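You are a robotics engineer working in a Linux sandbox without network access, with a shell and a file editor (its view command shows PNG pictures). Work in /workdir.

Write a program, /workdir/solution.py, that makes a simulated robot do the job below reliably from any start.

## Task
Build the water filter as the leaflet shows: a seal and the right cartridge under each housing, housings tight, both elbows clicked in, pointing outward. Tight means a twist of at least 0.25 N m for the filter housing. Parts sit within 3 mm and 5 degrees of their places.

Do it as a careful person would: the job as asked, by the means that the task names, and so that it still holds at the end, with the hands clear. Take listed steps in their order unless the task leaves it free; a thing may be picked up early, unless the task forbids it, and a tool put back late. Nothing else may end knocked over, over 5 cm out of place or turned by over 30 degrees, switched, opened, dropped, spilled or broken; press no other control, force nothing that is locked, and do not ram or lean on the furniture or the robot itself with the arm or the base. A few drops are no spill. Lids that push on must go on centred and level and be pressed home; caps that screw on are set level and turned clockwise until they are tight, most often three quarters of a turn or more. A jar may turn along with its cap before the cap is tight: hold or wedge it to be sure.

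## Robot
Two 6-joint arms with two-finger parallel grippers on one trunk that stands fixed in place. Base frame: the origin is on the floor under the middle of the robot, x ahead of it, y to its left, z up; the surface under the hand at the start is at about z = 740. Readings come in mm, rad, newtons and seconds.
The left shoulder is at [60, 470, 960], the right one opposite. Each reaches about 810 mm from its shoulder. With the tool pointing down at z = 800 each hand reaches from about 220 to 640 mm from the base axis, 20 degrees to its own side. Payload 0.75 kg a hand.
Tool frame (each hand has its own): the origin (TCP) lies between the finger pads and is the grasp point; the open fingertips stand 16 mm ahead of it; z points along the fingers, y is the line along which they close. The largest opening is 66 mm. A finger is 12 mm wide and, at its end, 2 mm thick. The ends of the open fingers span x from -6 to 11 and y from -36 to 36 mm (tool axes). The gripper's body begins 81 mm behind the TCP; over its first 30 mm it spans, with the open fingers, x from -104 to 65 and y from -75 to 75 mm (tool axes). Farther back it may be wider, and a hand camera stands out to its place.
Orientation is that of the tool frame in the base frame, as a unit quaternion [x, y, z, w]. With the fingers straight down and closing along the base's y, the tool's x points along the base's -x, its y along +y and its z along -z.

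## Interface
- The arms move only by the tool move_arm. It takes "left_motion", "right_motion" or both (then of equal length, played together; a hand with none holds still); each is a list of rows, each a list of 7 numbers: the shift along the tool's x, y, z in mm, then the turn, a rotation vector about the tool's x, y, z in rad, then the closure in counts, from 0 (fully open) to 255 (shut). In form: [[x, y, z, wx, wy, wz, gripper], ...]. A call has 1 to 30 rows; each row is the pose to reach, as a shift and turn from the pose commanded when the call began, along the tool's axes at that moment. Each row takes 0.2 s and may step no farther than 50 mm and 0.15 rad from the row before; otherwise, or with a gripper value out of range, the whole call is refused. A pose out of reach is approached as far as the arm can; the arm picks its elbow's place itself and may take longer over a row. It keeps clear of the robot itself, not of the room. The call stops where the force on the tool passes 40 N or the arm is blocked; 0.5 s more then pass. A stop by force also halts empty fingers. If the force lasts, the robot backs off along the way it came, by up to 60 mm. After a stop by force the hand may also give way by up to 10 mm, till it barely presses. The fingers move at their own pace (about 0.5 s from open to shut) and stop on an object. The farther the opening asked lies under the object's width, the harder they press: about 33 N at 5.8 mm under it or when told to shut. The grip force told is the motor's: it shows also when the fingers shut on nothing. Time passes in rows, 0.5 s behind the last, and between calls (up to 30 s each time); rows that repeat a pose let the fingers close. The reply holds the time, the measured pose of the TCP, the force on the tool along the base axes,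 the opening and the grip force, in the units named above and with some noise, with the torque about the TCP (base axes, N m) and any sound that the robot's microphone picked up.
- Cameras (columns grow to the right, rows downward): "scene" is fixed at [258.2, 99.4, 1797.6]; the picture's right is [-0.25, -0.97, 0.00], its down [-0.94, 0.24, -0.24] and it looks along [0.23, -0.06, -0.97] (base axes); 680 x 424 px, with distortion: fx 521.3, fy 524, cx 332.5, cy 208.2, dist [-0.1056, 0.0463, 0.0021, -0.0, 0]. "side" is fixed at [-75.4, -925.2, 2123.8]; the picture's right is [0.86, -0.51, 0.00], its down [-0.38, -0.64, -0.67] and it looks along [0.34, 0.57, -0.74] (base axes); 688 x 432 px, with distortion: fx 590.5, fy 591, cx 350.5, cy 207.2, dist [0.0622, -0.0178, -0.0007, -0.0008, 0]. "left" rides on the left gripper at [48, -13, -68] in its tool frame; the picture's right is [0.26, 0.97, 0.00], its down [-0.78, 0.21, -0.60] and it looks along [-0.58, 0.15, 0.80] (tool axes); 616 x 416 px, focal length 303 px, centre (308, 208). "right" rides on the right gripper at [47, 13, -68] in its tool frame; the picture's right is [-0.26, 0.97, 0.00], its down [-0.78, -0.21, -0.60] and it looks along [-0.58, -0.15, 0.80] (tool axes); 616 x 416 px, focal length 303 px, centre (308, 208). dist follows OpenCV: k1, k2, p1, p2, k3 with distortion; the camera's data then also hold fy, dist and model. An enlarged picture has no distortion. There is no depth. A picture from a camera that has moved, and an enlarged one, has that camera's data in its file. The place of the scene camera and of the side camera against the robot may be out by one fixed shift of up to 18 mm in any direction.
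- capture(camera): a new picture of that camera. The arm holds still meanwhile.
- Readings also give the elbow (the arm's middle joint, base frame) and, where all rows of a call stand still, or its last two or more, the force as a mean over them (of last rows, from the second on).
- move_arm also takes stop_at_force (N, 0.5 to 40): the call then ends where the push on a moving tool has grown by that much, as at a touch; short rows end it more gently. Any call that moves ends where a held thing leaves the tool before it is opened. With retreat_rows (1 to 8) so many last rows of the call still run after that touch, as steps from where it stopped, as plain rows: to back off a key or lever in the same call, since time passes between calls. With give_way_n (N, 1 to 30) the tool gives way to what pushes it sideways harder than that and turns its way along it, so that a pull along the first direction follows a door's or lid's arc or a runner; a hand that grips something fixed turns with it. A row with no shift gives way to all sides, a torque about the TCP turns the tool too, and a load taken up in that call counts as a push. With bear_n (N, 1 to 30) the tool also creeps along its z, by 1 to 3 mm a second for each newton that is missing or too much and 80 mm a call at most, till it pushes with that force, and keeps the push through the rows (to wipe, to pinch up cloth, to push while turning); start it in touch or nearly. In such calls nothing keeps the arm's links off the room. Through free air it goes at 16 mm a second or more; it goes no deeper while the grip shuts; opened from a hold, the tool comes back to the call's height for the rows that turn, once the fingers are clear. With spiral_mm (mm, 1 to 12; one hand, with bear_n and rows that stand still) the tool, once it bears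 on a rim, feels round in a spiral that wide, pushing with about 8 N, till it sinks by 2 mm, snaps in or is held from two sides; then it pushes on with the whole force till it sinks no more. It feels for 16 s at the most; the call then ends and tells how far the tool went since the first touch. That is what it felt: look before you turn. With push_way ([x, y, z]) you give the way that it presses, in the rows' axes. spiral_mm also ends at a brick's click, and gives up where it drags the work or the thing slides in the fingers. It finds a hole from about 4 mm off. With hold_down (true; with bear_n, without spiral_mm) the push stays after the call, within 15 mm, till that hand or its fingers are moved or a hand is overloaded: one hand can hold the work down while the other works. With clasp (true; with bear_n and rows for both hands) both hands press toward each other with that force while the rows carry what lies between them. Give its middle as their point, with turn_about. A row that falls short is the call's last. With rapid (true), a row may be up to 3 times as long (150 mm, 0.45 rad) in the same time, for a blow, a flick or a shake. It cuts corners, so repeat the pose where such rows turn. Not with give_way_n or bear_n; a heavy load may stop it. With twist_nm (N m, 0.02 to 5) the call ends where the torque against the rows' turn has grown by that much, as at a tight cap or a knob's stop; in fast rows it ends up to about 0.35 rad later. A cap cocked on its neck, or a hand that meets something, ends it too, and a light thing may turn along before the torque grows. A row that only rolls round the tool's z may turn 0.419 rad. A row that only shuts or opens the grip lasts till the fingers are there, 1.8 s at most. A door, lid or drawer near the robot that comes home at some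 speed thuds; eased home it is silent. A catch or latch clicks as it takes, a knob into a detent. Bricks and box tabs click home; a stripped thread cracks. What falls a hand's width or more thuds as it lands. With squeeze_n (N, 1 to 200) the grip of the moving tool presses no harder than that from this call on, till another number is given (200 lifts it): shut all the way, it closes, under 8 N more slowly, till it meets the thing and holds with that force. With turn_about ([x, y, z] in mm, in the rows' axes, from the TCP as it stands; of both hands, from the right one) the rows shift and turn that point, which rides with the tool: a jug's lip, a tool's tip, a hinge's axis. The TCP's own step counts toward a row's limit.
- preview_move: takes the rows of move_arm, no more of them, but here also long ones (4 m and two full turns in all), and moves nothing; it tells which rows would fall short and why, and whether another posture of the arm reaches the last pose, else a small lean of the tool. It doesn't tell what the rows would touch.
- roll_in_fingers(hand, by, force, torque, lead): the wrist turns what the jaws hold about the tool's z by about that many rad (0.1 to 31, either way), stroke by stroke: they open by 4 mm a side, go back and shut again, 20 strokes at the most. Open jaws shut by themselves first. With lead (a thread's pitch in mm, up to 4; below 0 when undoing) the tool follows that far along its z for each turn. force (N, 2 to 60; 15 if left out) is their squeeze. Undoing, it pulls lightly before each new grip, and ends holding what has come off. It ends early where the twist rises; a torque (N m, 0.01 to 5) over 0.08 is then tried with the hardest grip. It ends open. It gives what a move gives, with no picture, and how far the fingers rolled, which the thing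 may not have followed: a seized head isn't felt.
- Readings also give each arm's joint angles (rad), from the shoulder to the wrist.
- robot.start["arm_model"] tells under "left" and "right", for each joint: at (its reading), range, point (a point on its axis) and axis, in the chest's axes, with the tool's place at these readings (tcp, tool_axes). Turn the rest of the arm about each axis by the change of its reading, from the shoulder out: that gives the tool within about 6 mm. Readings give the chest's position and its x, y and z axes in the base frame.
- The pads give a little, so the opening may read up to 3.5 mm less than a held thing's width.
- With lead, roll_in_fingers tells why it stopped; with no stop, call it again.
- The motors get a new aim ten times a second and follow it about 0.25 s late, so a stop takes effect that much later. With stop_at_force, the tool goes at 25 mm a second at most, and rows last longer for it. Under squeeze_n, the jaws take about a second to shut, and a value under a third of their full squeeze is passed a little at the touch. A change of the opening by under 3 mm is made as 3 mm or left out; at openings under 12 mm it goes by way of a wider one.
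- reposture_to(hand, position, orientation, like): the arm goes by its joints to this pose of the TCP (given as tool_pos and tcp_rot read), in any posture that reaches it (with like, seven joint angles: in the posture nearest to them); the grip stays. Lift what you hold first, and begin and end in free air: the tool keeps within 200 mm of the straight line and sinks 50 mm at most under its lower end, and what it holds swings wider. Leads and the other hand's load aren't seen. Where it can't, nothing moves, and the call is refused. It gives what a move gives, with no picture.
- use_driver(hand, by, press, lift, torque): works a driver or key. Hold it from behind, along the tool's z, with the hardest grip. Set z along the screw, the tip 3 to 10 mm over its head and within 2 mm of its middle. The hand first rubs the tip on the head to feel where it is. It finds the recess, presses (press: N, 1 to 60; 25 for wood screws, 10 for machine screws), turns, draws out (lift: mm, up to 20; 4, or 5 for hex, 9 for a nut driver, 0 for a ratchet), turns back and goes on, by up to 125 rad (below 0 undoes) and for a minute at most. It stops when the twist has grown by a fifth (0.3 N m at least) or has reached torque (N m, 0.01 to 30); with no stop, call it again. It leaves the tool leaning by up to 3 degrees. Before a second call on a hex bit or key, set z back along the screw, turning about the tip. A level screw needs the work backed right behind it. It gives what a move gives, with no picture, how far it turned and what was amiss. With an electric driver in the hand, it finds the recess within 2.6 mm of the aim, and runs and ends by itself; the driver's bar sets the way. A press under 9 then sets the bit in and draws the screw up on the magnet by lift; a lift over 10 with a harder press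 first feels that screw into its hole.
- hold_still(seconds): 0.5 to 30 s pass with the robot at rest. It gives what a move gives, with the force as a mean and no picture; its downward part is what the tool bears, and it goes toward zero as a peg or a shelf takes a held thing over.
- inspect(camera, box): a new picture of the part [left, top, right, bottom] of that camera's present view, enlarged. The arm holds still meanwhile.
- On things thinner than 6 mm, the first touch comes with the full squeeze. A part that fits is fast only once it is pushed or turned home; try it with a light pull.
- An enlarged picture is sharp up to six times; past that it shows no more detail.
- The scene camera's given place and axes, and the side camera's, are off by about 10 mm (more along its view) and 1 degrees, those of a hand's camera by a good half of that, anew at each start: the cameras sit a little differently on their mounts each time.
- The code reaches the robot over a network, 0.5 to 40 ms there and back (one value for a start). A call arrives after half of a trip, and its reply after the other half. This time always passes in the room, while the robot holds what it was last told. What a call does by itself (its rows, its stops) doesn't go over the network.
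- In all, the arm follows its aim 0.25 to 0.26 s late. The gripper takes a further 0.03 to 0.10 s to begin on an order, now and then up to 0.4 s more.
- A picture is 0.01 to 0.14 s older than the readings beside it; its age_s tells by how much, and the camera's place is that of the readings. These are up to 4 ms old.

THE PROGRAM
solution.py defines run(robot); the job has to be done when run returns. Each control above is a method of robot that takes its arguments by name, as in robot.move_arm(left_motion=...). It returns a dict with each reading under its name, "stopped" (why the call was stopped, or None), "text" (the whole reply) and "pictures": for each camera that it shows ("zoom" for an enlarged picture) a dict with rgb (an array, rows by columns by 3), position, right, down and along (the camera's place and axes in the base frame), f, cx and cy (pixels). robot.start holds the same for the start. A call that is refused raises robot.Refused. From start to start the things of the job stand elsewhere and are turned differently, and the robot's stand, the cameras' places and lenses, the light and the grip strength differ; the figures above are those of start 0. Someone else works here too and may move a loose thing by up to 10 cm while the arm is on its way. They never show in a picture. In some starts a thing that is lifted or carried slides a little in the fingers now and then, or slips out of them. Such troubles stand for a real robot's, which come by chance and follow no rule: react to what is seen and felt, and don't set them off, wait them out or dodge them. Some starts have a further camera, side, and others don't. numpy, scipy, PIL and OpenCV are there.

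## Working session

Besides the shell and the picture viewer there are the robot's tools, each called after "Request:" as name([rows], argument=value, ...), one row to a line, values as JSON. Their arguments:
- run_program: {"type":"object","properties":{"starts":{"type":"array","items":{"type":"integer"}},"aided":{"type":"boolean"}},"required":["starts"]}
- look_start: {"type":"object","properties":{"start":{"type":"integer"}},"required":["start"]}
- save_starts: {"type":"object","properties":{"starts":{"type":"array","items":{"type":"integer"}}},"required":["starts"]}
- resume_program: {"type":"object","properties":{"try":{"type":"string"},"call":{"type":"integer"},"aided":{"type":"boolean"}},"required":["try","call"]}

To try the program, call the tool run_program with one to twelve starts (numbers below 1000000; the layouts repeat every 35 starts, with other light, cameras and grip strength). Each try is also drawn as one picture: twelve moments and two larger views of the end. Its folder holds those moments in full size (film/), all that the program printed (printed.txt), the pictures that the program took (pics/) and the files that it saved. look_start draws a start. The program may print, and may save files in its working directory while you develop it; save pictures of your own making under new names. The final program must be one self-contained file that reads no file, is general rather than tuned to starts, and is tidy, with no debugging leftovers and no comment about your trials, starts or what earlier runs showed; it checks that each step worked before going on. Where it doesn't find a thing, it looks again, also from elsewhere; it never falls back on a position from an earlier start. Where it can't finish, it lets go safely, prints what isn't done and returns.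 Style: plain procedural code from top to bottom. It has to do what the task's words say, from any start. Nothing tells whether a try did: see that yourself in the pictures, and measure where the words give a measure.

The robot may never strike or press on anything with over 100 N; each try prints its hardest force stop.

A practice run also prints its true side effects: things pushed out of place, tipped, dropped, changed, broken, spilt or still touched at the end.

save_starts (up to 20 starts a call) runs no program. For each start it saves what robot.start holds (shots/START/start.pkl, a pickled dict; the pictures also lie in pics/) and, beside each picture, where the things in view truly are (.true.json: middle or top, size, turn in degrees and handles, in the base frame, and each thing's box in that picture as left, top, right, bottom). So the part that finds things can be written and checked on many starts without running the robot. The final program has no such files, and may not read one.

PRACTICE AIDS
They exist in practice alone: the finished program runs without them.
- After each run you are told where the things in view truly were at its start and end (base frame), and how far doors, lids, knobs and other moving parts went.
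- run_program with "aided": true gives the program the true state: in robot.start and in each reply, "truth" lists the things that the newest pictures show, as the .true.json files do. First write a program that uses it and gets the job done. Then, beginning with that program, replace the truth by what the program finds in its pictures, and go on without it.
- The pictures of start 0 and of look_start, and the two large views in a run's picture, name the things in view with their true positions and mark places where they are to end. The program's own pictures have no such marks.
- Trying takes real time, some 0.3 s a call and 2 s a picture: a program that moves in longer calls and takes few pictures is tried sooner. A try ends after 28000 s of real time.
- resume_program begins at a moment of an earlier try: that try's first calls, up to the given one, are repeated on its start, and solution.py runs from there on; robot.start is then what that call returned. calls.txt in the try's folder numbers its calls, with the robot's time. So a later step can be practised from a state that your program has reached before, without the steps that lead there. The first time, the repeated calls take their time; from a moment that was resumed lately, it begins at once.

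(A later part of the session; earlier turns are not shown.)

```bash
cd /workdir && cat src/50*.py src/60*.py src/65*.py
```

```text
# ---------------------------------------------------------------- room for the arms

PAD = 3.0  # the pads' middle along the tool's x


def finger_section(z, opening, side):
    """Corners of a finger's cross section at the tool's z."""
    back = 16 - z
    xs = (max(-1.85 - 0.346 * back, -32), min(8.03 + 0.205 * back + 0.7 * max(back - 55, 0), 38))
    ys = (0.09 * back, min(1.5 + 0.418 * back, 31))
    return np.array([[x, side * (opening / 2 + y), z] for x in xs for y in ys])


def finger_model(opening):
    """The edges of the two fingers that stand out in their own camera's picture."""
    marks = []
    for side in (-1, 1):
        tip, root = finger_section(16, opening, side), finger_section(-27, opening, side)
        marks += [straight_marks(tip[0], root[0], [0, -side, 0], 36)[1:],
                  straight_marks(tip[3], root[3], [1, 0, 0], 36)[1:],
                  straight_marks(tip[0], tip[2], [0, -side, 0], 14)[1:-1]]
    return make_model("black", marks=np.concatenate(marks), contrast=0.1)


def finger_points(opening):
    sections = [finger_section(z, opening, side) for side in (-1, 1) for z in (16, 8, -2, -14, -28, -44, -60, -76)]
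    return np.concatenate([np.vstack([s, (s[1] + s[3]) / 2]) for s in sections])


GRIPPER_BALLS = np.array(
    [[x, y, -100, 21] for x in (-14, 18) for y in (-58, -29, 0, 29, 58)]
    + [[-50, 0, -108, 22], [-80, 0, -108, 30], [-90, 0, -135, 30], [35, 0, -100, 18],
       [0, 0, -135, 38], [0, 0, -170, 38], [0, 0, -200, 38]], float)


PLATFORM = block([-300, -700, 500], [190, 700, 848])    # what the arms stand on, with the room that they leave it


def arm_balls(arm, q):
    """Centres and radii of balls that cover the gripper's body, its camera and the arm's links."""
    T, elbow, wrist, _ = chain(arm.hand, q)
    balls = np.vstack([GRIPPER_BALLS] + [np.r_[apply(M, [0, 0, -11]), 20] for M in (arm.mount, arm.nominal_mount)])
    links = [wrist + t * (elbow - wrist) for t in np.linspace(0.15, 1, 7)]
    links += [elbow + t * (shoulder(arm.hand) - elbow) for t in np.linspace(0.2, 0.8, 4)]
    centres = np.concatenate([apply(T, balls[:, :3]), np.stack(links, -2)], -2)
    return centres, np.r_[balls[:, 3], np.full(len(links), 45.0)]


def surface_points(kind):
    """Points spread over a thing's blocks, in its own frame."""
    points = []
    for part in kind.blocks:
        levels = np.linspace(-part.half[2], part.half[2], int(part.half[2] / 15) + 2)
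        rings = lathe(*[(part.half[0], z) for z in levels], n=8)
        points.append(apply(part.T, rings if part.is_round else cuboid(-part.half, part.half)))
    return np.concatenate(points)


def obstacles(job, but=()):
    """The blocks, in the base frame, of everything known that no hand holds."""
    held = [arm.held for arm in job.arms.values()]
    things = [t for t in job.fixtures + job.parts if t.T is not None and not any(t is left for left in [*but, *held])]
    return [PLATFORM] + [Record(T=thing.T @ part.T, half=part.half, is_round=part.is_round)
                         for thing in things for part in thing.kind.blocks]


def clearance(blocks, points, radii=0.0, table=True):
    """For each set of balls or points (..., n, 3), its least distance from the blocks and the table."""
    radii = np.broadcast_to(radii, points.shape[-2])
    sets = points.reshape((-1,) + points.shape[-2:]).astype(np.float32)
    least = np.minimum((sets[..., 2] - TABLE - radii).min(1) if table else np.full(len(sets), 60.0), 60)
    low, high = (sets - radii[:, None]).min(1), (sets + radii[:, None]).max(1)
    for part in blocks:
        extent = np.abs(part.T[:3, :3]) @ part.half + 40
        near = ((low < part.T[:3, 3] + extent) & (high > part.T[:3, 3] - extent)).all(1) & (least > -5)
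        if near.any():
            own = np.abs(apply(inv(part.T), sets[near]))
            if part.is_round:
                beyond = np.stack([np.hypot(own[..., 0], own[..., 1]) - part.half[0], own[..., 2] - part.half[2]], -1)
            else:
                beyond = own - part.half
            distance = norm(np.maximum(beyond, 0)) + np.minimum(beyond.max(-1), 0)
            least[near] = np.minimum(least[near], (distance - radii).min(1))
    return least.reshape(points.shape[:-2])


def room_for(job, thing, T):
    """How far a thing at pose T would be from all other things."""
    return clearance(obstacles(job, [thing]), apply(T, surface_points(thing.kind)), table=False)


def other_arm(job, arm):
    return next(other for other in job.arms.values() if other is not arm)


def arm_spheres(arm, q):
    """Balls that cover the whole arm with its fingers and its load."""
    centres, radii = arm_balls(arm, q)
    extra = np.array([[0, s * (arm.width / 2 + y), z, r] for s in (-1, 1)
                      for y, z, r in ((2, 8, 10), (6, -12, 16), (12, -45, 28))], float)
    if arm.held:
        load = apply(arm.hold, surface_points(arm.held.kind))
        extra = np.vstack([extra, np.c_[load, np.zeros(len(load))]])
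    return np.concatenate([centres, apply(forward(arm.hand, q), extra[:, :3])], -2), np.r_[radii, extra[:, 3]]


def apart(points, radii, arm, q):
    """For each set of balls, its least distance from an arm in a posture."""
    centres, their_radii = arm_spheres(arm, q)
    return (norm(points[..., None, :] - centres) - np.reshape(radii, (-1, 1)) - their_radii).min((-1, -2))


def travel_room(job, arm, q):
    """Clearance of the arm and its load in these postures."""
    own = finger_points(arm.width)
    if arm.held:
        own = np.vstack([own, apply(arm.hold, surface_points(arm.held.kind))])
    centres, radii = arm_balls(arm, q)
    points = np.concatenate([apply(forward(arm.hand, q), own), centres], -2)
    other = other_arm(job, arm)
    return np.minimum(clearance(obstacles(job), points, np.r_[np.zeros(len(own)), radii]),
                      apart(*arm_spheres(arm, q), other, joints(other)) - 15)


def parked(hand):
    return inverse(hand, pose([270, -620 * SIDE[hand], 1100], tool_axes(0, -0.6 * SIDE[hand])))


def withdrawn(arm, q, up, back):
    """The posture with the tool so far higher, and so far back along its own axis."""
    T = shifted(forward(arm.hand, q) @ pose([0, 0, -back]), up * UP)
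    while inverse(arm.hand, T)[2] < JOINT_LOW[2]:
        T = shifted(T, 10 * unit(shoulder(arm.hand) - T[:3, 3]))
    via = inverse(arm.hand, T)
    return via if slack(via) > 0 and np.abs(via - q)[3:].max() < 1 else q - [0, (up + back) / 500, 0, 0, 0, 0]


def route(job, arm, goal):
    """Postures that lead to the goal posture with room all along, or None."""
    start = joints(arm)
    steps = ((60, 0), (20, 70), (120, 0), (100, 70), (200, 0), (280, 0))
    outs, ins = ([[]] + [[withdrawn(arm, q, *step)] for step in steps] for q in (start, goal))
    ways = [outs[a] + ins[b] + [goal] for a, b in sorted(np.ndindex(len(outs), len(ins)), key=sum)]
    ways += [out + [parked(arm.hand)] + into + [goal] for out, into in zip(outs, ins)]
    at_ends = travel_room(job, arm, np.array([start, goal]))
    best = (-np.inf, None)
    for way in ways:
        path = np.concatenate([np.linspace(a, b, int(np.abs(b - a) @ [25, 25, 20, 9, 9, 4]) + 2)
                               for a, b in zip([start] + way, way)])
        places = forward(arm.hand, path)[:, :3, 3]
        gone = np.r_[0, np.cumsum(norm(np.diff(places, axis=0)) + 60 * np.abs(np.diff(path, axis=0)).max(1))]
        wanted, needed = (np.minimum(np.minimum(at_ends[0] + rate * gone, at_ends[1] + rate * (gone[-1] - gone)), most)
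                          for rate, most in ((0.15, 37), (0.05, 22)))
        room = travel_room(job, arm, path)
        spare = (room - wanted).min()
        if spare > -2:
            return way
        if (room - needed).min() > -7:
            best = max(best, (spare, way), key=lambda item: item[0])
    return best[1]


def travel(job, arm, goal):
    """Takes the arm to a posture by a free way; tells whether it got there."""
    way = route(job, arm, goal)
    if way is None:
        return False
    arm.trim = np.zeros(6)
    if follow(job, arm, way, pace=0.7 if arm.held else 1.0, rest=2):
        return False
    if norm(difference(forward(arm.hand, goal), tool(arm))[:3]) > 8:
        guess_aim(arm)
    return True


# ---------------------------------------------------------------- calibration

def masked(job, view, but=()):
    """Notes in the view what the arms and the known things, but these, hide."""
    view.hidden = np.full(view.rgb.shape[:2], 1e4, np.float32)
    for thing in job.parts + [f for f in job.fixtures if f.kind is LEAFLET]:
        if thing.T is not None and not any(thing is t for t in but):
            hide_behind(view, thing.T, thing.kind.model.pieces)
    for arm in job.arms.values():
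        T = tool(arm)
        for side in (-1, 1):
            sections = [finger_section(z, arm.width, side) for z in (16, -15, -30, -40, -47, -54, -61, -68, -76)]
            hide_behind(view, T, [np.vstack(pair) for pair in zip(sections, sections[1:])])
        centres, radii = arm_balls(arm, joints(arm))
        for centre, radius in zip(apply(inv(view.T), centres), radii):
            if centre[2] > 3 * radius:
                u = np.clip(pixel(view, centre), -5000, 5000).astype(int)
                cv2.circle(view.hidden, u.tolist(), int(1.2 * radius * view.f[0] / centre[2]), float(centre[2]), -1)
    return view


def hand_view(job, arm):
    picture = job.robot.capture(camera=arm.hand)["pictures"][arm.hand]
    return as_view(picture, tool(arm) @ arm.mount)


def find_mount(arm, view):
    """Measures from the fingers' edges in a view how the camera sits on the gripper."""
    model, place = finger_model(arm.width), np.eye(4)
    view = Record(**{**vars(view), "T": arm.nominal_mount, "hidden": None})
    covariance = doubt(place, view.T, 6, 0.01)
    starts = [best_start(view, model, [place], pose(grid((18, 18, 4), 2) + [0, 0, z]), 3) for z in (-12, -4, 4, 12)]
    fit = max((fit_pose([view], model, T, covariance, prior=place) for T in starts), key=lambda fit: fit.share)
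    if fit.share > max(0.7, arm.mount_share):
        arm.mount_share = fit.share
        arm.mount = arm.finger_mount = inv(fit.T) @ view.T


def find_manifold_in(job, view):
    """Fit of the manifold in a hand camera's view, or None."""
    T, eye = job.manifold.T, view.T[:3, 3]
    turns = Rotation.from_rotvec(grid((0.2, 0.2, 0.08), (0.012, 0.012, 0.04)) @ view.T[:3, :3].T).as_matrix()
    starts = [T, best_start(view, MANIFOLD, [T], pose(eye - turns @ eye, turns), 2.0)]
    fit = max((fit_pose([view], MANIFOLD, S, doubt(S, view.T, 30, 0.08), (12, 10, 8, 6, 4, 3, 2, 1.5, 1.2, 1.2))
               for S in starts), key=lambda fit: fit.share * fit.count)
    return fit if fit.share > 0.7 and fit.count > 110 else None


def calibrate(job):
    """Solves for the manifold's place, the joints' offsets and the mounts from all sightings."""
    arms = list(job.arms.values())
    start = job.manifold.T

    def unpack(x):
        manifold = pose(start[:3, 3] + x[:3], spin(2, x[3]) @ start[:3, :3])
        return manifold, {arm.hand: (y[:6], arm.finger_mount @ twist(y[6:]))
                          for arm, y in zip(arms, x[4:].reshape(2, 12))}

    def errors(x):
        manifold, own = unpack(x)
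        rows = [x / spread]
        for s in job.sightings:
            offsets, mount = own[s.hand]
            rows.append(s.weight @ difference(forward(s.hand, s.read + offsets) @ mount @ s.manifold, manifold))
        return np.concatenate(rows)

    spread = np.r_[30, 30, 0.01, 0.02, np.tile(np.repeat([0.045, 0.5, 0.003], [6, 3, 3]), 2)]
    x = np.zeros(28)
    for _ in range(3):
        e = errors(x)
        J = np.stack([(errors(x + step) - e) * 1e3 for step in np.diag(spread * 1e-3)], 1)
        x -= spread * np.linalg.lstsq(J, e, rcond=None)[0]
    manifold, own = unpack(x)
    for arm in arms:
        arm.offsets, arm.mount = own[arm.hand]
    move = manifold @ inv(start)
    job.scene = move @ job.scene
    for thing in job.fixtures + job.parts:
        if thing.T is not None:
            thing.T = move @ thing.T


def sight_manifold(job, arm):
    """Takes a picture of the manifold and adds it to the calibration; tells whether that worked."""
    view = hand_view(job, arm)
    if arm.mount_share < 0.95:
        find_mount(arm, view)
        view.T = tool(arm) @ arm.mount
    fit = find_manifold_in(job, masked(job, view))
    if fit is None:
        return False
    covariance = 0.5 * np.linalg.inv(fit.info) + doubt(fit.T, tool(arm), 0.35, 0.002)
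    job.sightings.append(Record(hand=arm.hand, read=arm.read, manifold=inv(view.T) @ fit.T,
                                weight=np.linalg.inv(np.linalg.cholesky(covariance))))
    calibrate(job)
    return True


def viewpoints(job, arm, target, distances, tilts, room=30, over=0.38):
    """Reachable postures in which the hand camera has the target so far over the picture's middle."""
    toward = heading(target - shoulder(arm.hand))
    R = np.array([tool_axes(tilt, toward + swing, roll) for tilt in tilts for swing in np.linspace(-1.2, 1.2, 7)
                  for roll in fan(4)])
    ahead = arm.mount[:3, :3] @ unit([0, -over, 1])
    T = np.concatenate([pose(target - R @ (arm.mount[:3, 3] + d * ahead), R) for d in distances])
    q = inverse(arm.hand, T)
    q = q[slack(q) > 0.1]
    return q[travel_room(job, arm, q) > room] if len(q) else q


def calibrate_arm(job, arm, count=6):
    """Looks at the manifold from postures as unlike each other as can be."""
    taken = []
    for _ in range(2 * count):
        seen = sum(s.hand == arm.hand for s in job.sightings)
        if seen >= count:
            break
        target = apply(job.manifold.T, [0, -30 * SIDE[arm.hand], 0])
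        if seen:
            q = viewpoints(job, arm, target, (200, 260, 320), (0.15, 0.5, 0.85))
        else:
            q = viewpoints(job, arm, target, (340, 380), (0.3, 0.5), 55)
        if seen:
            choice = q[norm((q[:, None] - taken) * [2, 2, 2, 1, 1.5, 0.5]).min(1).argmax()]
        else:
            choice = q[np.argsort(np.abs(q[:, 3]) + np.abs(q[:, 5]))[3 * len(taken) % len(q)]]
        taken.append(choice)
        if travel(job, arm, choice):
            sight_manifold(job, arm)
    return sum(s.hand == arm.hand for s in job.sightings) >= count - 1


# ---------------------------------------------------------------- survey of the table

def make_thing(kind):
    """A thing whose pose T is yet to be found. Its likeliest place, failed looks and failed grasps are noted."""
    return Record(kind=kind, T=None, studied=False, fast=False, hint=None, not_at=[], failed=[])


def make_job(robot):
    job = Record(robot=robot, arms={hand: make_arm(hand, robot.start) for hand in SIDE}, sightings=[], scene=None,
                 manifold=make_thing(BASE), parts=[make_thing(kind) for kind in PARTS])
    job.fixtures = [job.manifold, make_thing(LEAFLET), make_thing(BOARD)]
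    for arm in job.arms.values():
        view = as_view(robot.start["pictures"][arm.hand])
        arm.nominal_mount = arm.finger_mount = arm.mount = inv(tool(arm)) @ view.T
        arm.mount_share = 0.0
        find_mount(arm, view)
    return job


def park(job, arm):
    """Takes an arm out of the way; tells whether it got there."""
    if np.abs(joints(arm) - parked(arm.hand)).max() < 0.15 or travel(job, arm, parked(arm.hand)):
        return True
    follow(job, arm, [withdrawn(arm, joints(arm), 30, 40)], pace=0.4)
    return travel(job, arm, parked(arm.hand))


def find_manifold(job, view):
    """Finds the manifold in the scene camera's view, and sets that camera's pose by it."""
    fits = scan(view, BASE, [500, 0], (160, 260), count=3)
    if not fits or fits[0].score < 0.4:
        return False
    T = pose([*fits[0].T[:2, 3], TABLE + DECK], spin(2, heading(fits[0].T[:3, 0])))
    fit = fit_pose([view], MANIFOLD, T, doubt(T, view.T, 15, 0.015), (4, 3, 2, 1.5, 1.2, 1.2))
    job.scene = view.T = T @ inv(fit.T) @ view.T
    ports = [sample(channel(view, "red"), project(view, apply(T, circle(8, 1.4) + [0, y, 0]))).mean()
             for y in (PORT, -PORT)]
    job.manifold.T = T @ pose(R=spin(2, np.pi * (ports[0] < ports[1])))
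    return True


def search(job, view, centre, reach):
    """Looks in a view, within reach (x, y) of the centre, for everything whose place isn't known."""
    for thing in job.fixtures[1:] + job.parts:
        if thing.T is None:
            kind = thing.kind
            supports = [f for f in job.fixtures if f.T is not None and kind in PARTS]
            twins = [middle(t) for t in job.parts if t.kind is kind and t.T is not None]
            best, thing.studied = 0.0, False
            for fit in scan(masked(job, view), kind, centre, reach, supports):
                place = apply(fit.T, kind.middle)
                merit = fit.score * 0.5 ** sum(norm(place - wrong) < 25 for wrong in thing.not_at)
                if merit > best and all(norm(place - twin) > 30 for twin in twins):
                    likely = merit > 0.4 and (kind not in PARTS or room_for(job, thing, fit.T) > -8)
                    best, thing.hint, thing.T = merit, place, fit.T if likely else None


def is_gone(job, view, thing):
    """Whether the view has the thing's place in sight and doesn't show the thing there."""
    kind = thing.kind
    masked(job, view, [thing])
    seen = apply(inv(view.T) @ thing.T, surface_points(kind))
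    u = pixel(view, seen)
    if np.mean(in_picture(view, u) & (sample(view.hidden, u) > seen[:, 2])) < 0.7:
        return False
    fit = fit_pose([view], kind.model, thing.T, rest_doubt(kind, thing.T, 4), (5, 4, 3, 2, 1.5, 1.2))
    return likeness(view, kind, fit.T) < 0.3 or norm(apply(fit.T, kind.middle) - middle(thing)) > 10


def survey(job):
    """Parks the arms and brings the places of all loose things up to date with the scene camera."""
    for arm in job.arms.values():
        park(job, arm)
    view = table_view(job)
    for thing in job.fixtures[2:] + job.parts:
        if thing.T is not None and not (thing.fast or thing.studied) and is_gone(job, view, thing):
            thing.T = None
    search(job, view, WORK_AREA.mean(0), np.ptp(WORK_AREA, axis=0)[:2] / 2)


def look_around(job, things):
    """Searches the table piece by piece with the hands' cameras till one of these things is found."""
    spots = grid((120, 400, 0), (240, 200, 1)) + [0, 0, TABLE]
    for spot in np.vstack([spots + [x, 0, 0] for x in (380, 650)]):
        arm = job.arms["left" if spot[1] > 0 else "right"]
        park(job, other_arm(job, arm))
        q = viewpoints(job, arm, spot, (380, 440), (0.2, 0.5), 60, 0.2)
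        if len(q) and travel(job, arm, q[norm(q - joints(arm)).argmin()]):
            search(job, hand_view(job, arm), spot, (200, 200))
        if any(thing.T is not None for thing in things):
            return
```

```bash
cd /workdir && cat src/70*.py src/80*.py
```

```text
# ---------------------------------------------------------------- grasps and plans

BACK = 55.0      # from how far the fingers come in along their own axis
REGRASP = 6.0    # what it costs to put a thing down on the way
ROLLS = (0.0, np.pi)


def make_grasp(point, R, contact, width, cost):
    """The tool, with axes R, has its contact point on this point of the thing."""
    return Record(T=pose(np.array(point, float) - R @ contact, R), contact=contact, width=width, cost=cost, askew=False)


def body_grasps(width, heights):
    """Grasps across a round body; heights maps each height of the grasp to its cost."""
    return [make_grasp([0, 0, z], tool_axes(tilt, 0, roll), [PAD, 0, 3], width, cost + 0.5 * (roll > 0))
            for z, cost in heights.items() for tilt in np.radians(np.arange(0, 141, 10)) for roll in ROLLS
            if z + 55 * (tilt > 1) > 80]


def seal_grasps():
    """Grasps by a seal's wall, with the lowest corner of the fingertips a little under its middle."""
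    grasps = []
    for depth, cost in ((3.2, 0.0), (1.7, 2.0)):
        for tilt in np.radians(np.arange(0, 51, 10)):
            for roll in ROLLS:
                R = tool_axes(tilt, 0, roll)
                share = min(tilt / 0.6, 1)
                corner, lift = [PAD + 5 * np.cos(roll) * share, 0, 16], 5 * np.sin(tilt) * (1 - share)
                grasps += [make_grasp([0, side * 26.3, 2 - depth + lift], R, corner, 4.0,
                                      cost + 0.5 * (roll > 0) + 4 * tilt ** 2 / depth) for side in (-1, 1)]
    return grasps


def askew(grasp, angle):
    """The grasp with one finger tipped forward: it reaches farther, but is only good for moving a thing."""
    T = grasp.T @ turned(np.eye(4), spin(0, angle), np.array(grasp.contact))
    return Record(T=T, contact=grasp.contact, width=grasp.width + 3, cost=grasp.cost + 5, askew=True)


def elbow_grasps():
    """Grasps from either side of an elbow: from end to end of its branch or stem, or else across one of them."""
    grasps, swap, contact = [], spin(1, np.pi / 2), [PAD, 0, 11.7]
    for side, roll in product((np.pi / 2, -np.pi / 2), ROLLS):
        extra = 0.5 * (roll > 0)
        for tilt in np.radians(np.arange(30, 151, 10)):
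            R = tool_axes(tilt, side, roll)
            grasps += [make_grasp([8, 0, 18.1], R, contact, 34, extra),
                       make_grasp([0, 0, 6.15], swap @ R, contact, 43.7, 1.5 + extra)]
        for tilt, skew in product(np.radians([80, 100, 115, 130, 145]), (-0.4, 0, 0.4)):
            R, S = tool_axes(tilt, side + skew, roll), swap @ tool_axes(np.pi - tilt, side + skew, roll)
            grasps += [make_grasp([0, 0, 3.5], R, contact, 18, 3.5 + extra),
                       make_grasp([16.5, 0, 18.1], S, contact, 15.7, 3 + extra)]
    return grasps + [askew(g, angle) for g in grasps if g.width > 30 and abs(g.T[1, 2]) > 0.9 for angle in (-0.4, 0.4)]


def grasps_of(kind):
    if kind is SEAL:
        return seal_grasps()
    if kind is HOUSING:
        return body_grasps(55.2, {104: 0.0, 75: 1.0, 40: 1.5})
    return elbow_grasps() if kind in ELBOWS else body_grasps(41, {82: 0.0, 55: 1.5})


def opening_for(width):
    return np.minimum(OPEN, width + np.where(width < 10, 9, 14))


def stance_costs(job, arm, blocks, T, width, rise):
    """How awkward each tool pose is for taking or leaving a thing; infinite where it won't do.

    From each pose the tool has to get out both ways: back along its axis, and up by rise.
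    """
    shape, T = T.shape[:-2], T.reshape(-1, 4, 4)
    openings = np.broadcast_to(opening_for(width), shape).ravel()
    cost = np.full(len(T), np.inf)
    chosen = np.flatnonzero((T[:, 2, 2] < -0.25) & (np.abs(T[:, 2, 1]) < 0.6))
    ways = np.stack([T[chosen], T[chosen] @ pose([0, 0, -BACK]), shifted(T[chosen], rise * UP)], 1)
    q = inverse(arm.hand, ways)
    good = (slack(q).min(1) > 0) & (np.ptp(q, axis=1).max(1) < 1.0)
    chosen, ways, q = chosen[good], ways[good], q[good]
    if len(chosen):
        fingers = finger_points(OPEN)
        at_tip = fingers[:, 2] > -5
        fingers = fingers + (openings[chosen, None, None] - OPEN) / 2 * np.sign(fingers) * [0, 1, 0]
        tips = clearance(blocks, apply(ways[:, 0], fingers[:, at_tip]))
        rest = np.minimum(clearance(blocks, *arm_balls(arm, q)),
                          clearance(blocks, apply(ways, fingers[:, None, ~at_tip]))).min(1)
        cost[chosen] = np.where((tips > -1.5) & (rest > 2), (
            2 * np.maximum(1 - tips / 5, 0) + 8 * np.maximum(-tips, 0) + 5 * np.maximum(1 - rest / 16, 0) ** 2
            + 4 * np.maximum(1 - slack(q).min(1) / 0.25, 0) ** 2 + 10 * T[chosen, 2, 1] ** 2
            + 1.5 * (1 + T[chosen, 2, 2]) + 0.15 * q[:, 0, 3] ** 2 + 0.03 * q[:, 0, 5] ** 2), np.inf)
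    return cost.reshape(shape)


def spins(count):
    return pose(R=spin(2, wrap(fan(count))))


def grasp_costs(job, thing, T, turns, rise, turn_cost=0.0):
    """For each hand and grasp, the cost of holding the thing at pose T, turned about its axis as suits best."""
    grasps, blocks = grasps_of(thing.kind), obstacles(job, [thing])
    poses = T @ turns @ np.array([g.T for g in grasps])[:, None]
    widths = np.array([[g.width] for g in grasps])
    return np.array([(stance_costs(job, arm, blocks, poses, widths, rise) + turn_cost).min(1)
                     for arm in job.arms.values()])


def stopovers(job, thing):
    """Poses on free parts of the table in which a thing may be put down on its way."""
    spots = grid((60, 300, 0), 30) + np.r_[job.manifold.T[0, 3] - 175, 0, TABLE]
    blocks = obstacles(job, [thing])
    room = np.min([[np.min(norm(apply(part.T, cuboid(-part.half, part.half) * [1, t, 1])[:, :2] - spot[:2]))
                    for spot in spots] for part in blocks for t in (0, 0.5, 1)], 0)
    chosen = []
    for spot in spots[np.argsort(0.12 * np.abs(spots[:, 1]) - np.minimum(room, 130))]:
        if len(chosen) < 4 and all(norm(spot - other) > 100 for other in chosen):
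            chosen.append(spot)
    rests = thing.kind.rests
    rests = rests[::2] if thing.kind in ELBOWS else rests[:1] + rests[1::len(rests) // 12 or 1]
    poses = [shifted(rest, spot * [1, 1, 0]) for spot in chosen for rest in rests]
    return [T for T in poses if room_for(job, thing, T) > 20]


def above_table(thing):
    """The thing's pose, raised if as measured it would sink into the table."""
    return shifted(thing.T, max(0, TABLE - apply(thing.T, surface_points(thing.kind))[:, 2].min() - 0.3) * UP)


def setback(thing, hand, grasp):
    """What speaks against a grasp from the tries that failed: the more, the more alike they were."""
    return sum((norm(grasp.T[:3, 3] - move.grasp.T[:3, 3]) < 12) * (abs(grasp.width - move.grasp.width) < 1)
               * (1.5 + 1.5 * (hand == move.arm.hand) + 1.5 * np.allclose(grasp.T, move.grasp.T))
               for move in thing.failed)


def plan(job, thing, goal):
    """The first leg of the cheapest way to bring a thing to its goal, or None.

    A leg names the arm, the grasp and where the thing goes: the goal, or a stopover on the table.
    """
    grasps = grasps_of(thing.kind)
    own = np.array([g.cost for g in grasps])
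    free = spins(1 if thing.kind in ELBOWS else 36)
    failures = np.array([[setback(thing, hand, grasp) for grasp in grasps] for hand in job.arms])
    first = own + failures + grasp_costs(job, thing, above_table(thing), free, 35)
    last = grasp_costs(job, thing, goal.T, spins(36), goal.stages[0], goal.turn_cost(36))
    last[:, [g.askew for g in grasps]] = np.inf
    total, places = first + last, []
    if total.min() > REGRASP + 2:
        places = stopovers(job, thing)
    if places:
        middles = np.array([grasp_costs(job, thing, shifted(T, 0.5 * UP), free[::2], 35) for T in places])
        onward = REGRASP + (middles + own + last).min((1, 2))
        onward = np.minimum(onward, REGRASP + (middles + own + (middles + onward[:, None, None]).min(0)).min((1, 2)))
        via = middles + onward[:, None, None]
        total = first + np.minimum(last, via.min(0))
    if not np.isfinite(total.min()):
        return None
    h, g = np.unravel_index(total.argmin(), total.shape)
    leg = Record(arm=list(job.arms.values())[h], grasp=grasps[g], goal=goal, cost=total.min())
    if places and via[:, h, g].min() < last[h, g]:
        leg.goal = table_goal(thing, places[via[:, h, g].argmin()])
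    return leg


def make_goal(T, stages, looks, slack, fixed=False, aimed=False):
    """Where a thing is to go, the heights over that pose by which it comes down, at how many of them it is
    measured, and how far over the pose it may stay.

    Unless fixed, it may be turned about its axis; if aimed, such a turn has to be made good later.
    """
    def turn_cost(count):
        turn = np.abs(wrap(fan(count)))
        return np.where(turn < 0.01, 0, np.inf if fixed else aimed * 1.5 * turn)
    return Record(T=T, stages=stages, looks=looks, slack=slack, turn_cost=turn_cost, final=looks > 0)


def table_goal(thing, T):
    return make_goal(shifted(T, 0.5 * UP), (35, -3), 0, 20, fixed=thing.kind in ELBOWS)


def best_stance(job, arm, thing, T, G, width, rise, turn_cost):
    """The best tool pose for the grasp G of a thing at pose T, turned about its axis; or None."""
    poses = T @ spins(len(turn_cost)) @ G
    cost = stance_costs(job, arm, obstacles(job, [thing]), poses, width, rise) + turn_cost
    cost += 0.3 * np.abs(inverse(arm.hand, poses) - joints(arm)).max(1)
    return poses[cost.argmin()] if np.isfinite(cost.min()) else None


# ---------------------------------------------------------------- close looks

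def fit_near(view, kind, poses, moves, prior, covariance):
    """Fit of a thing in a close view, begun from the best of the poses after the best of the moves.

    What the thing's apparent size says of its distance is believed only in part.
    """
    ray = apply(prior, kind.middle) - view.T[:3, 3]
    pixels_per_mm = view.f[0] / norm(ray)
    start = best_start(view, kind.model, poses, moves, round(max(0.8, 0.7 * pixels_per_mm), 1))
    spreads = max(1.1, 0.45 * pixels_per_mm) * np.array([4, 3, 2, 1.5, 1.2, 1, 1])
    depth = np.r_[0.012 * ray, 0, 0, 0]
    loose = covariance + np.outer(depth, depth)
    fit = fit_pose([view], kind.model, start, loose, spreads, prior)
    fit.T = moved(prior, covariance @ np.linalg.solve(loose, difference(fit.T, prior)))
    return fit


def is_good(fit):
    return fit.share > 0.5 and fit.count > 25


def hex_turns(kind, poses):
    """The poses, for a housing with its six-sided head turned in all the ways that look different."""
    return [T @ pose(R=spin(2, a)) for T in poses for a in fan(3 if kind is HOUSING else 1, np.pi / 3)]


def look_at_board(job, view):
    """Corrects the parts board's pose by what a close view shows of it."""
    board = job.fixtures[2]
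    if board.T is not None:
        spreads = view.f[0] / norm(view.T[:3, 3] - board.T[:3, 3]) * np.array([6, 5, 4, 3, 2, 1.2, 0.8]) + 0.5
        fit = fit_pose([view], BOARD.model, board.T, doubt(board.T, board.T, [6, 6, 0.3], [1e-3, 1e-3, 0.03]), spreads)
        if is_good(fit):
            board.T = fit.T


def look_at(job, arm, thing):
    """Measures with the hand's camera where a thing rests; tells whether it is about where and as it was thought."""
    view = masked(job, hand_view(job, arm), [thing])
    look_at_board(job, view)
    kind, T = thing.kind, thing.T
    if kind in ELBOWS and not thing.studied:
        T = laid_flat(kind, T, job.fixtures)
    poses = [turned(T, spin(2, a), middle(thing)) for a in ((0,) if lean(T) < 0.5 else (-0.2, -0.1, 0, 0.1, 0.2))]
    fit = fit_near(view, kind, hex_turns(kind, poses), pose(grid((14, 14, 0), 2)), T, rest_doubt(kind, T, 10))
    found = is_good(fit) and (thing.studied or fit.share > 0.7 or kind in CARTRIDGES + [HOUSING])
    if found:
        thing.T = fit.T
    return found


def look_out(job, arm, target, thing, postures=(), afresh=False, steep=False):
    """Takes a free hand to where it has a clear view of the target; tells whether it got there.

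    It keeps out of the way of the other arm, also in the postures that this is yet to take.
    """
    other = other_arm(job, arm)
    q = viewpoints(job, arm, target, (200, 260, 330, 420), (0.1, 0.4, 0.7), 30, 0.15)
    for posture in postures:
        q = q[apart(*arm_spheres(arm, q), other, posture) > 45] if len(q) else q
    if not len(q):
        return False
    rays = (forward(arm.hand, q) @ arm.mount)[:, :3, 3] - target
    points = target + unit(rays)[:, None] * np.linspace(35, norm(rays), 24).T[..., None]
    bare = Record(**{**vars(other), "held": None})
    free = np.minimum(clearance(obstacles(job, [thing]), points, table=False), apart(points, 0, bare, joints(other)))
    across = np.abs(unit(rays) @ tool(other)[:3, 1]) if other.held else 1
    as_now = np.maximum(unit(rays) @ unit((tool(arm) @ arm.mount)[:3, 3] - target) - 0.8, 0) / 0.2
    slope = 10 * (0.93 - unit(rays)[:, 2]) if steep else 2 * (unit(rays)[:, 2] - 0.6)
    cost = (3 * np.maximum(1 - free / 25, 0) + 2 * (1 - across) + norm(rays) / 200 + 2.5 * afresh * as_now
            + 0.15 * np.abs(q - joints(arm)).max(1) + np.maximum(slope, 0))
    return any(travel(job, arm, posture) for posture in q[np.argsort(cost)[:3]])


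def close_view(job, arm, points, but):
    """An enlarged view of these points by a hand's camera, set right by what it shows of the manifold."""
    whole = as_view(job.robot.start["pictures"][arm.hand], tool(arm) @ arm.mount)
    u, size = project(whole, points), np.array(whole.rgb.shape[1::-1])
    half = size / 2 * np.clip(((np.ptp(u, axis=0) + 40) / size).max(), 0.25, 1)
    centre = np.clip((u.min(0) + u.max(0)) / 2, half, size - half)
    view = masked(job, enlarge(job, arm.hand, np.r_[centre - half, centre + half], whole.T), but)
    T = job.manifold.T
    hidden = view.hidden.copy()
    for thing in but:
        hide_behind(view, thing.T, thing.kind.model.pieces)
    spreads = view.f[0] / whole.f[0] * np.array([3, 2, 1.5, 1, 0.8]) + 0.5
    fit = fit_pose([view], MANIFOLD, T, doubt(T, view.T, 0.5, 0.004), spreads)
    if fit.share > 0.45 and fit.count > 25:
        view.T = T @ inv(fit.T) @ view.T
    view.hidden = hidden
    return view


def study(job, thing, centre):
    """Looks from two sides for a thing that may lie anyhow near the centre; tells whether it is there."""
    kind = thing.kind
    arm = min(job.arms.values(), key=lambda arm: norm(shoulder(arm.hand) - centre))
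    park(job, other_arm(job, arm))
    size = norm(surface_points(kind) - kind.middle).max() + 20
    thing.T, views = None, []
    for k in range(2):
        if look_out(job, arm, centre, thing, afresh=k > 0, steep=k == 0):
            views.append(close_view(job, arm, centre + size * np.vstack([np.eye(3), -np.eye(3)]), []))
            look_at_board(job, views[-1])
    fit = fit_anyhow(views, kind, centre) if len(views) == 2 else None
    thing.studied = fit is not None and fit.share > 0.6 and fit.count > 80 and room_for(job, thing, fit.T) > -8
    if thing.studied:
        thing.T = fit.T
    else:
        thing.not_at.append(centre)
    return thing.studied


def look_at_load(job, arm, goal):
    """Measures how the held thing sits in the fingers, with the camera of the hand that watches."""
    thing, T = arm.held, tool(arm)
    prior = thing.T = T @ arm.hold
    if goal.watcher is arm:
        view = masked(job, hand_view(job, arm), [thing])
    else:
        points = np.vstack([apply(prior, surface_points(thing.kind)), goal.T[:3, 3]])
        view = close_view(job, goal.watcher, points, [thing])
    pinch = T @ pose(arm.grasp.contact)
    poses = [turned(prior, rot(a * T[:3, 1]), pinch[:3, 3]) for a in (0, -0.08, 0.08, -0.2, 0.2, -0.4, 0.4)]
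    covariance = doubt(prior, pinch, [4, 0.7, 4], [0.02, 0.15, 0.02])
    covariance += doubt(prior, prior, 0, [0, 0, 0.3 * (thing.kind is HOUSING)])
    fit = fit_near(view, thing.kind, poses, pose(grid((10, 0, 10), 2) @ T[:3, :3].T), prior, covariance)
    if is_good(fit):
        arm.hold = inv(T) @ fit.T
    return is_good(fit)


def is_at(part, seat):
    """Whether the part is on this seat, though perhaps not home yet."""
    return (part.T is not None and lean(part.T) < 0.12 and norm(part.T[:2, 3] - seat[:2, 3]) < 5
            and abs(part.T[2, 3] - seat[2, 3]) < 14)


def fit_at_seat(view, kind, seat):
    """Fit of a part that was put on its seat, and may have stayed higher up or askew."""
    if kind in ELBOWS:
        hide_behind(view, seat, [lathe((11.5, -16), (11.5, 1))])
        poses = [seat @ pose([0, 0, 2], spin(2, a)) for a in fan(36)]
        start = best_start(view, kind.model, poses, pose(grid((3, 3, 3), 1.5)), 2.0)
        prior = unspun(poses[0], start)
        return fit_near(view, kind, [start], np.eye(4)[None], prior, doubt(prior, prior, 1.5, [0.03, 0.03, 0.3]))
    if kind is SEAL:
        hide_behind(view, seat, [lathe((23, 0), (23, BOSS - 2), (21.5, BOSS)), lathe((6, BOSS), (5, SPIGOT))])
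    covariance = doubt(seat, seat, [1.5, 1.5, 5], [0.05, 0.05, 0.3] if kind is SEAL else [0.015, 0.015, 0.3])
    return fit_near(view, kind, hex_turns(kind, [seat]), pose(grid((2, 2, 8), 2) + [0, 0, 6]), seat, covariance)


def boss_is_bare(view, seat):
    """Whether the view shows nothing dark on top of the boss that a seal is to lie round."""
    points = apply(seat, np.vstack([circle(radius, BOSS, 48) for radius in (10, 13, 16, 19, 21)]))
    u = project(view, points)
    shown = sample(view.hidden, u) > apply(inv(view.T), points)[:, 2]
    darkness = sample(channel(view, "black"), u)[shown]
    return shown.mean() > 0.7 and np.sum(darkness > np.median(darkness) + 0.65) < 3


def sight_on_seat(view, part, seat):
    """Takes the part's pose from a view of its seat; tells whether it shows clearly, an elbow not end on."""
    if part.kind is SEAL and not boss_is_bare(view, seat):
        return False
    fit = fit_at_seat(view, part.kind, seat)
    end_on = part.kind in ELBOWS and abs(unit(view.T[:3, 3] - apply(fit.T, part.kind.middle)) @ fit.T[:3, 0]) > 0.68
    clear = is_good(fit) and not end_on and fit.share > (0.8 if part.kind is SEAL else 0.6)
    if clear:
        part.T = fit.T
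    return clear


def look_at_seat(job, part, seat):
    """Looks, if need be from several sides, how a part sits on its seat; tells whether it is there or close by."""
    points = apply(seat, surface_points(part.kind))
    arms = sorted(job.arms.values(), key=lambda arm: norm(tool(arm)[:3, 3] - seat[:3, 3]))
    part.T = seat
    for k, arm in enumerate([arms[0], arms[0], arms[1]]):
        if k:
            park(job, other_arm(job, arm))
        if (look_out(job, arm, points.mean(0), part, afresh=k > 0, steep=part.kind in ELBOWS)
                and sight_on_seat(close_view(job, arm, points, [part]), part, seat)):
            return True
    return study(job, part, middle(part))


# ---------------------------------------------------------------- picking up and putting down

def holds(arm):
    return max(arm.grasp.width - 6, 1.5) < arm.width < arm.grasp.width + 4


def back_off(job, arm):
    T = tool(arm)
    follow(job, arm, [inverse(arm.hand, T @ pose([0, 0, -d])) for d in (0.3 * BACK, BACK)], pace=0.4)


def lift(job, arm, height):
    """Raises the tool straight up."""
    T = tool(arm)
    heights = np.linspace(0, height, int(height / 20) + 2)[1:]
    follow(job, arm, [inverse(arm.hand, shifted(T, z * UP)) for z in heights], pace=0.3)


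def come_before(job, arm, stance):
    """Brings the open hand to where it can go straight in to the stance; tells whether it got there."""
    park(job, other_arm(job, arm))
    if arm.width < OPEN - 2:
        set_opening(job, arm, OPEN)
    return stance is not None and travel(job, arm, inverse(arm.hand, stance @ pose([0, 0, -BACK])))


def take_hold(job, arm, thing, grasp, stance):
    """Goes in to the stance and shuts the fingers; tells whether they hold the thing."""
    arm.grasp, arm.closure = grasp, closure_for(opening_for(grasp.width))
    short = glide(job, arm, stance @ pose([0, 0, -0.8 * BACK]), stance, stall=9, tolerance=1.5)
    if short < (3.5 if thing.kind is SEAL else 6.5):
        set_opening(job, arm, 0, squeeze_n=200)
        if holds(arm):
            arm.held, arm.hold, thing.studied = thing, inv(tool(arm)) @ thing.T, False
            arm.hold[1, 3] -= apply(inv(tool(arm)) @ stance, grasp.contact)[1]
            return True
    let_go(job, arm)
    return False


def let_go(job, arm):
    """Opens the fingers and backs off. A thing that has slipped out of them counts as lost."""
    if arm.held:
        arm.held.T = tool(arm) @ arm.hold if holds(arm) else None
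    set_opening(job, arm, opening_for(arm.grasp.width))
    arm.held = None
    back_off(job, arm)
    set_opening(job, arm, OPEN)


def pick(job, thing, leg):
    """Takes a thing up with the leg's grasp; tells whether the hand holds it."""
    arm, grasp, before = leg.arm, leg.grasp, above_table(thing)
    stance = best_stance(job, arm, thing, before, grasp.T, grasp.width, 35, np.zeros(1 if thing.kind in ELBOWS else 72))
    if not come_before(job, arm, stance):
        return False
    if not look_at(job, arm, thing):
        study(job, thing, middle(thing))
        return False
    found = (thing.T if thing.kind in ELBOWS else unspun(thing.T, before)) @ inv(before) @ stance
    if norm(difference(found, stance) * np.repeat([1, 50], 3)) > 14:
        return False
    if not take_hold(job, arm, thing, grasp, found):
        study(job, thing, middle(thing))
        return False
    lift(job, arm, 35)
    return True


def lower(job, arm, goal, stance):
    """Brings the held thing down by the goal's stages, watched where they say so; tells whether it got there."""
    for k, (high, low) in enumerate(zip(goal.stages, goal.stages[1:])):
        if k < goal.looks and not look_at_load(job, arm, goal) and goal.wary:
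            return False
        levelled = unspun(goal.T, tool(arm) @ arm.hold) @ inv(arm.hold)
        if not holds(arm) or norm(difference(levelled, stance) * np.repeat([1, 100], 3)) > 20:
            return False
        step = 16 if high - low > 50 else 7 if high - low > 16 else 4
        last = low == goal.stages[-1]
        over = low + glide(job, arm, shifted(levelled, high * UP), shifted(levelled, low * UP), step, max(step, 6),
                           None if last else 0.6)
        if over > low + 5:
            break
    return over < goal.slack and holds(arm)


def set_down(job, arm, goal):
    """Brings the held thing down on the goal, in a few tries; tells whether it is there."""
    thing, top = arm.held, goal.stages[0]
    for k in range(5 if goal.final else 1):
        stance = best_stance(job, arm, thing, goal.T, inv(arm.hold), arm.grasp.width, top, goal.turn_cost(72))
        if stance is None or not holds(arm):
            return False
        if not travel(job, arm, inverse(arm.hand, shifted(stance, top * UP))):
            park(job, other_arm(job, arm))
            continue
        goal.watcher, goal.wary = arm if thing.kind is SEAL and k == 0 else other_arm(job, arm), k < 3
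        if goal.looks and goal.watcher is not arm:
            look_out(job, goal.watcher, goal.T[:3, 3] + 0.6 * top * UP, thing, [inverse(arm.hand, stance)], k > 0)
        if lower(job, arm, goal, stance):
            return True
        sunk = goal.T[2, 3] + top - (tool(arm) @ arm.hold)[2, 3]
        if sunk > 6 and holds(arm):
            lift(job, arm, sunk)
    return False


def put_aside(job, arm):
    """Gets rid of the held thing by putting it down on a free part of the table."""
    thing = arm.held
    park(job, other_arm(job, arm))
    for T in stopovers(job, thing):
        if not holds(arm) or set_down(job, arm, table_goal(thing, T)):
            break
    let_go(job, arm)
```

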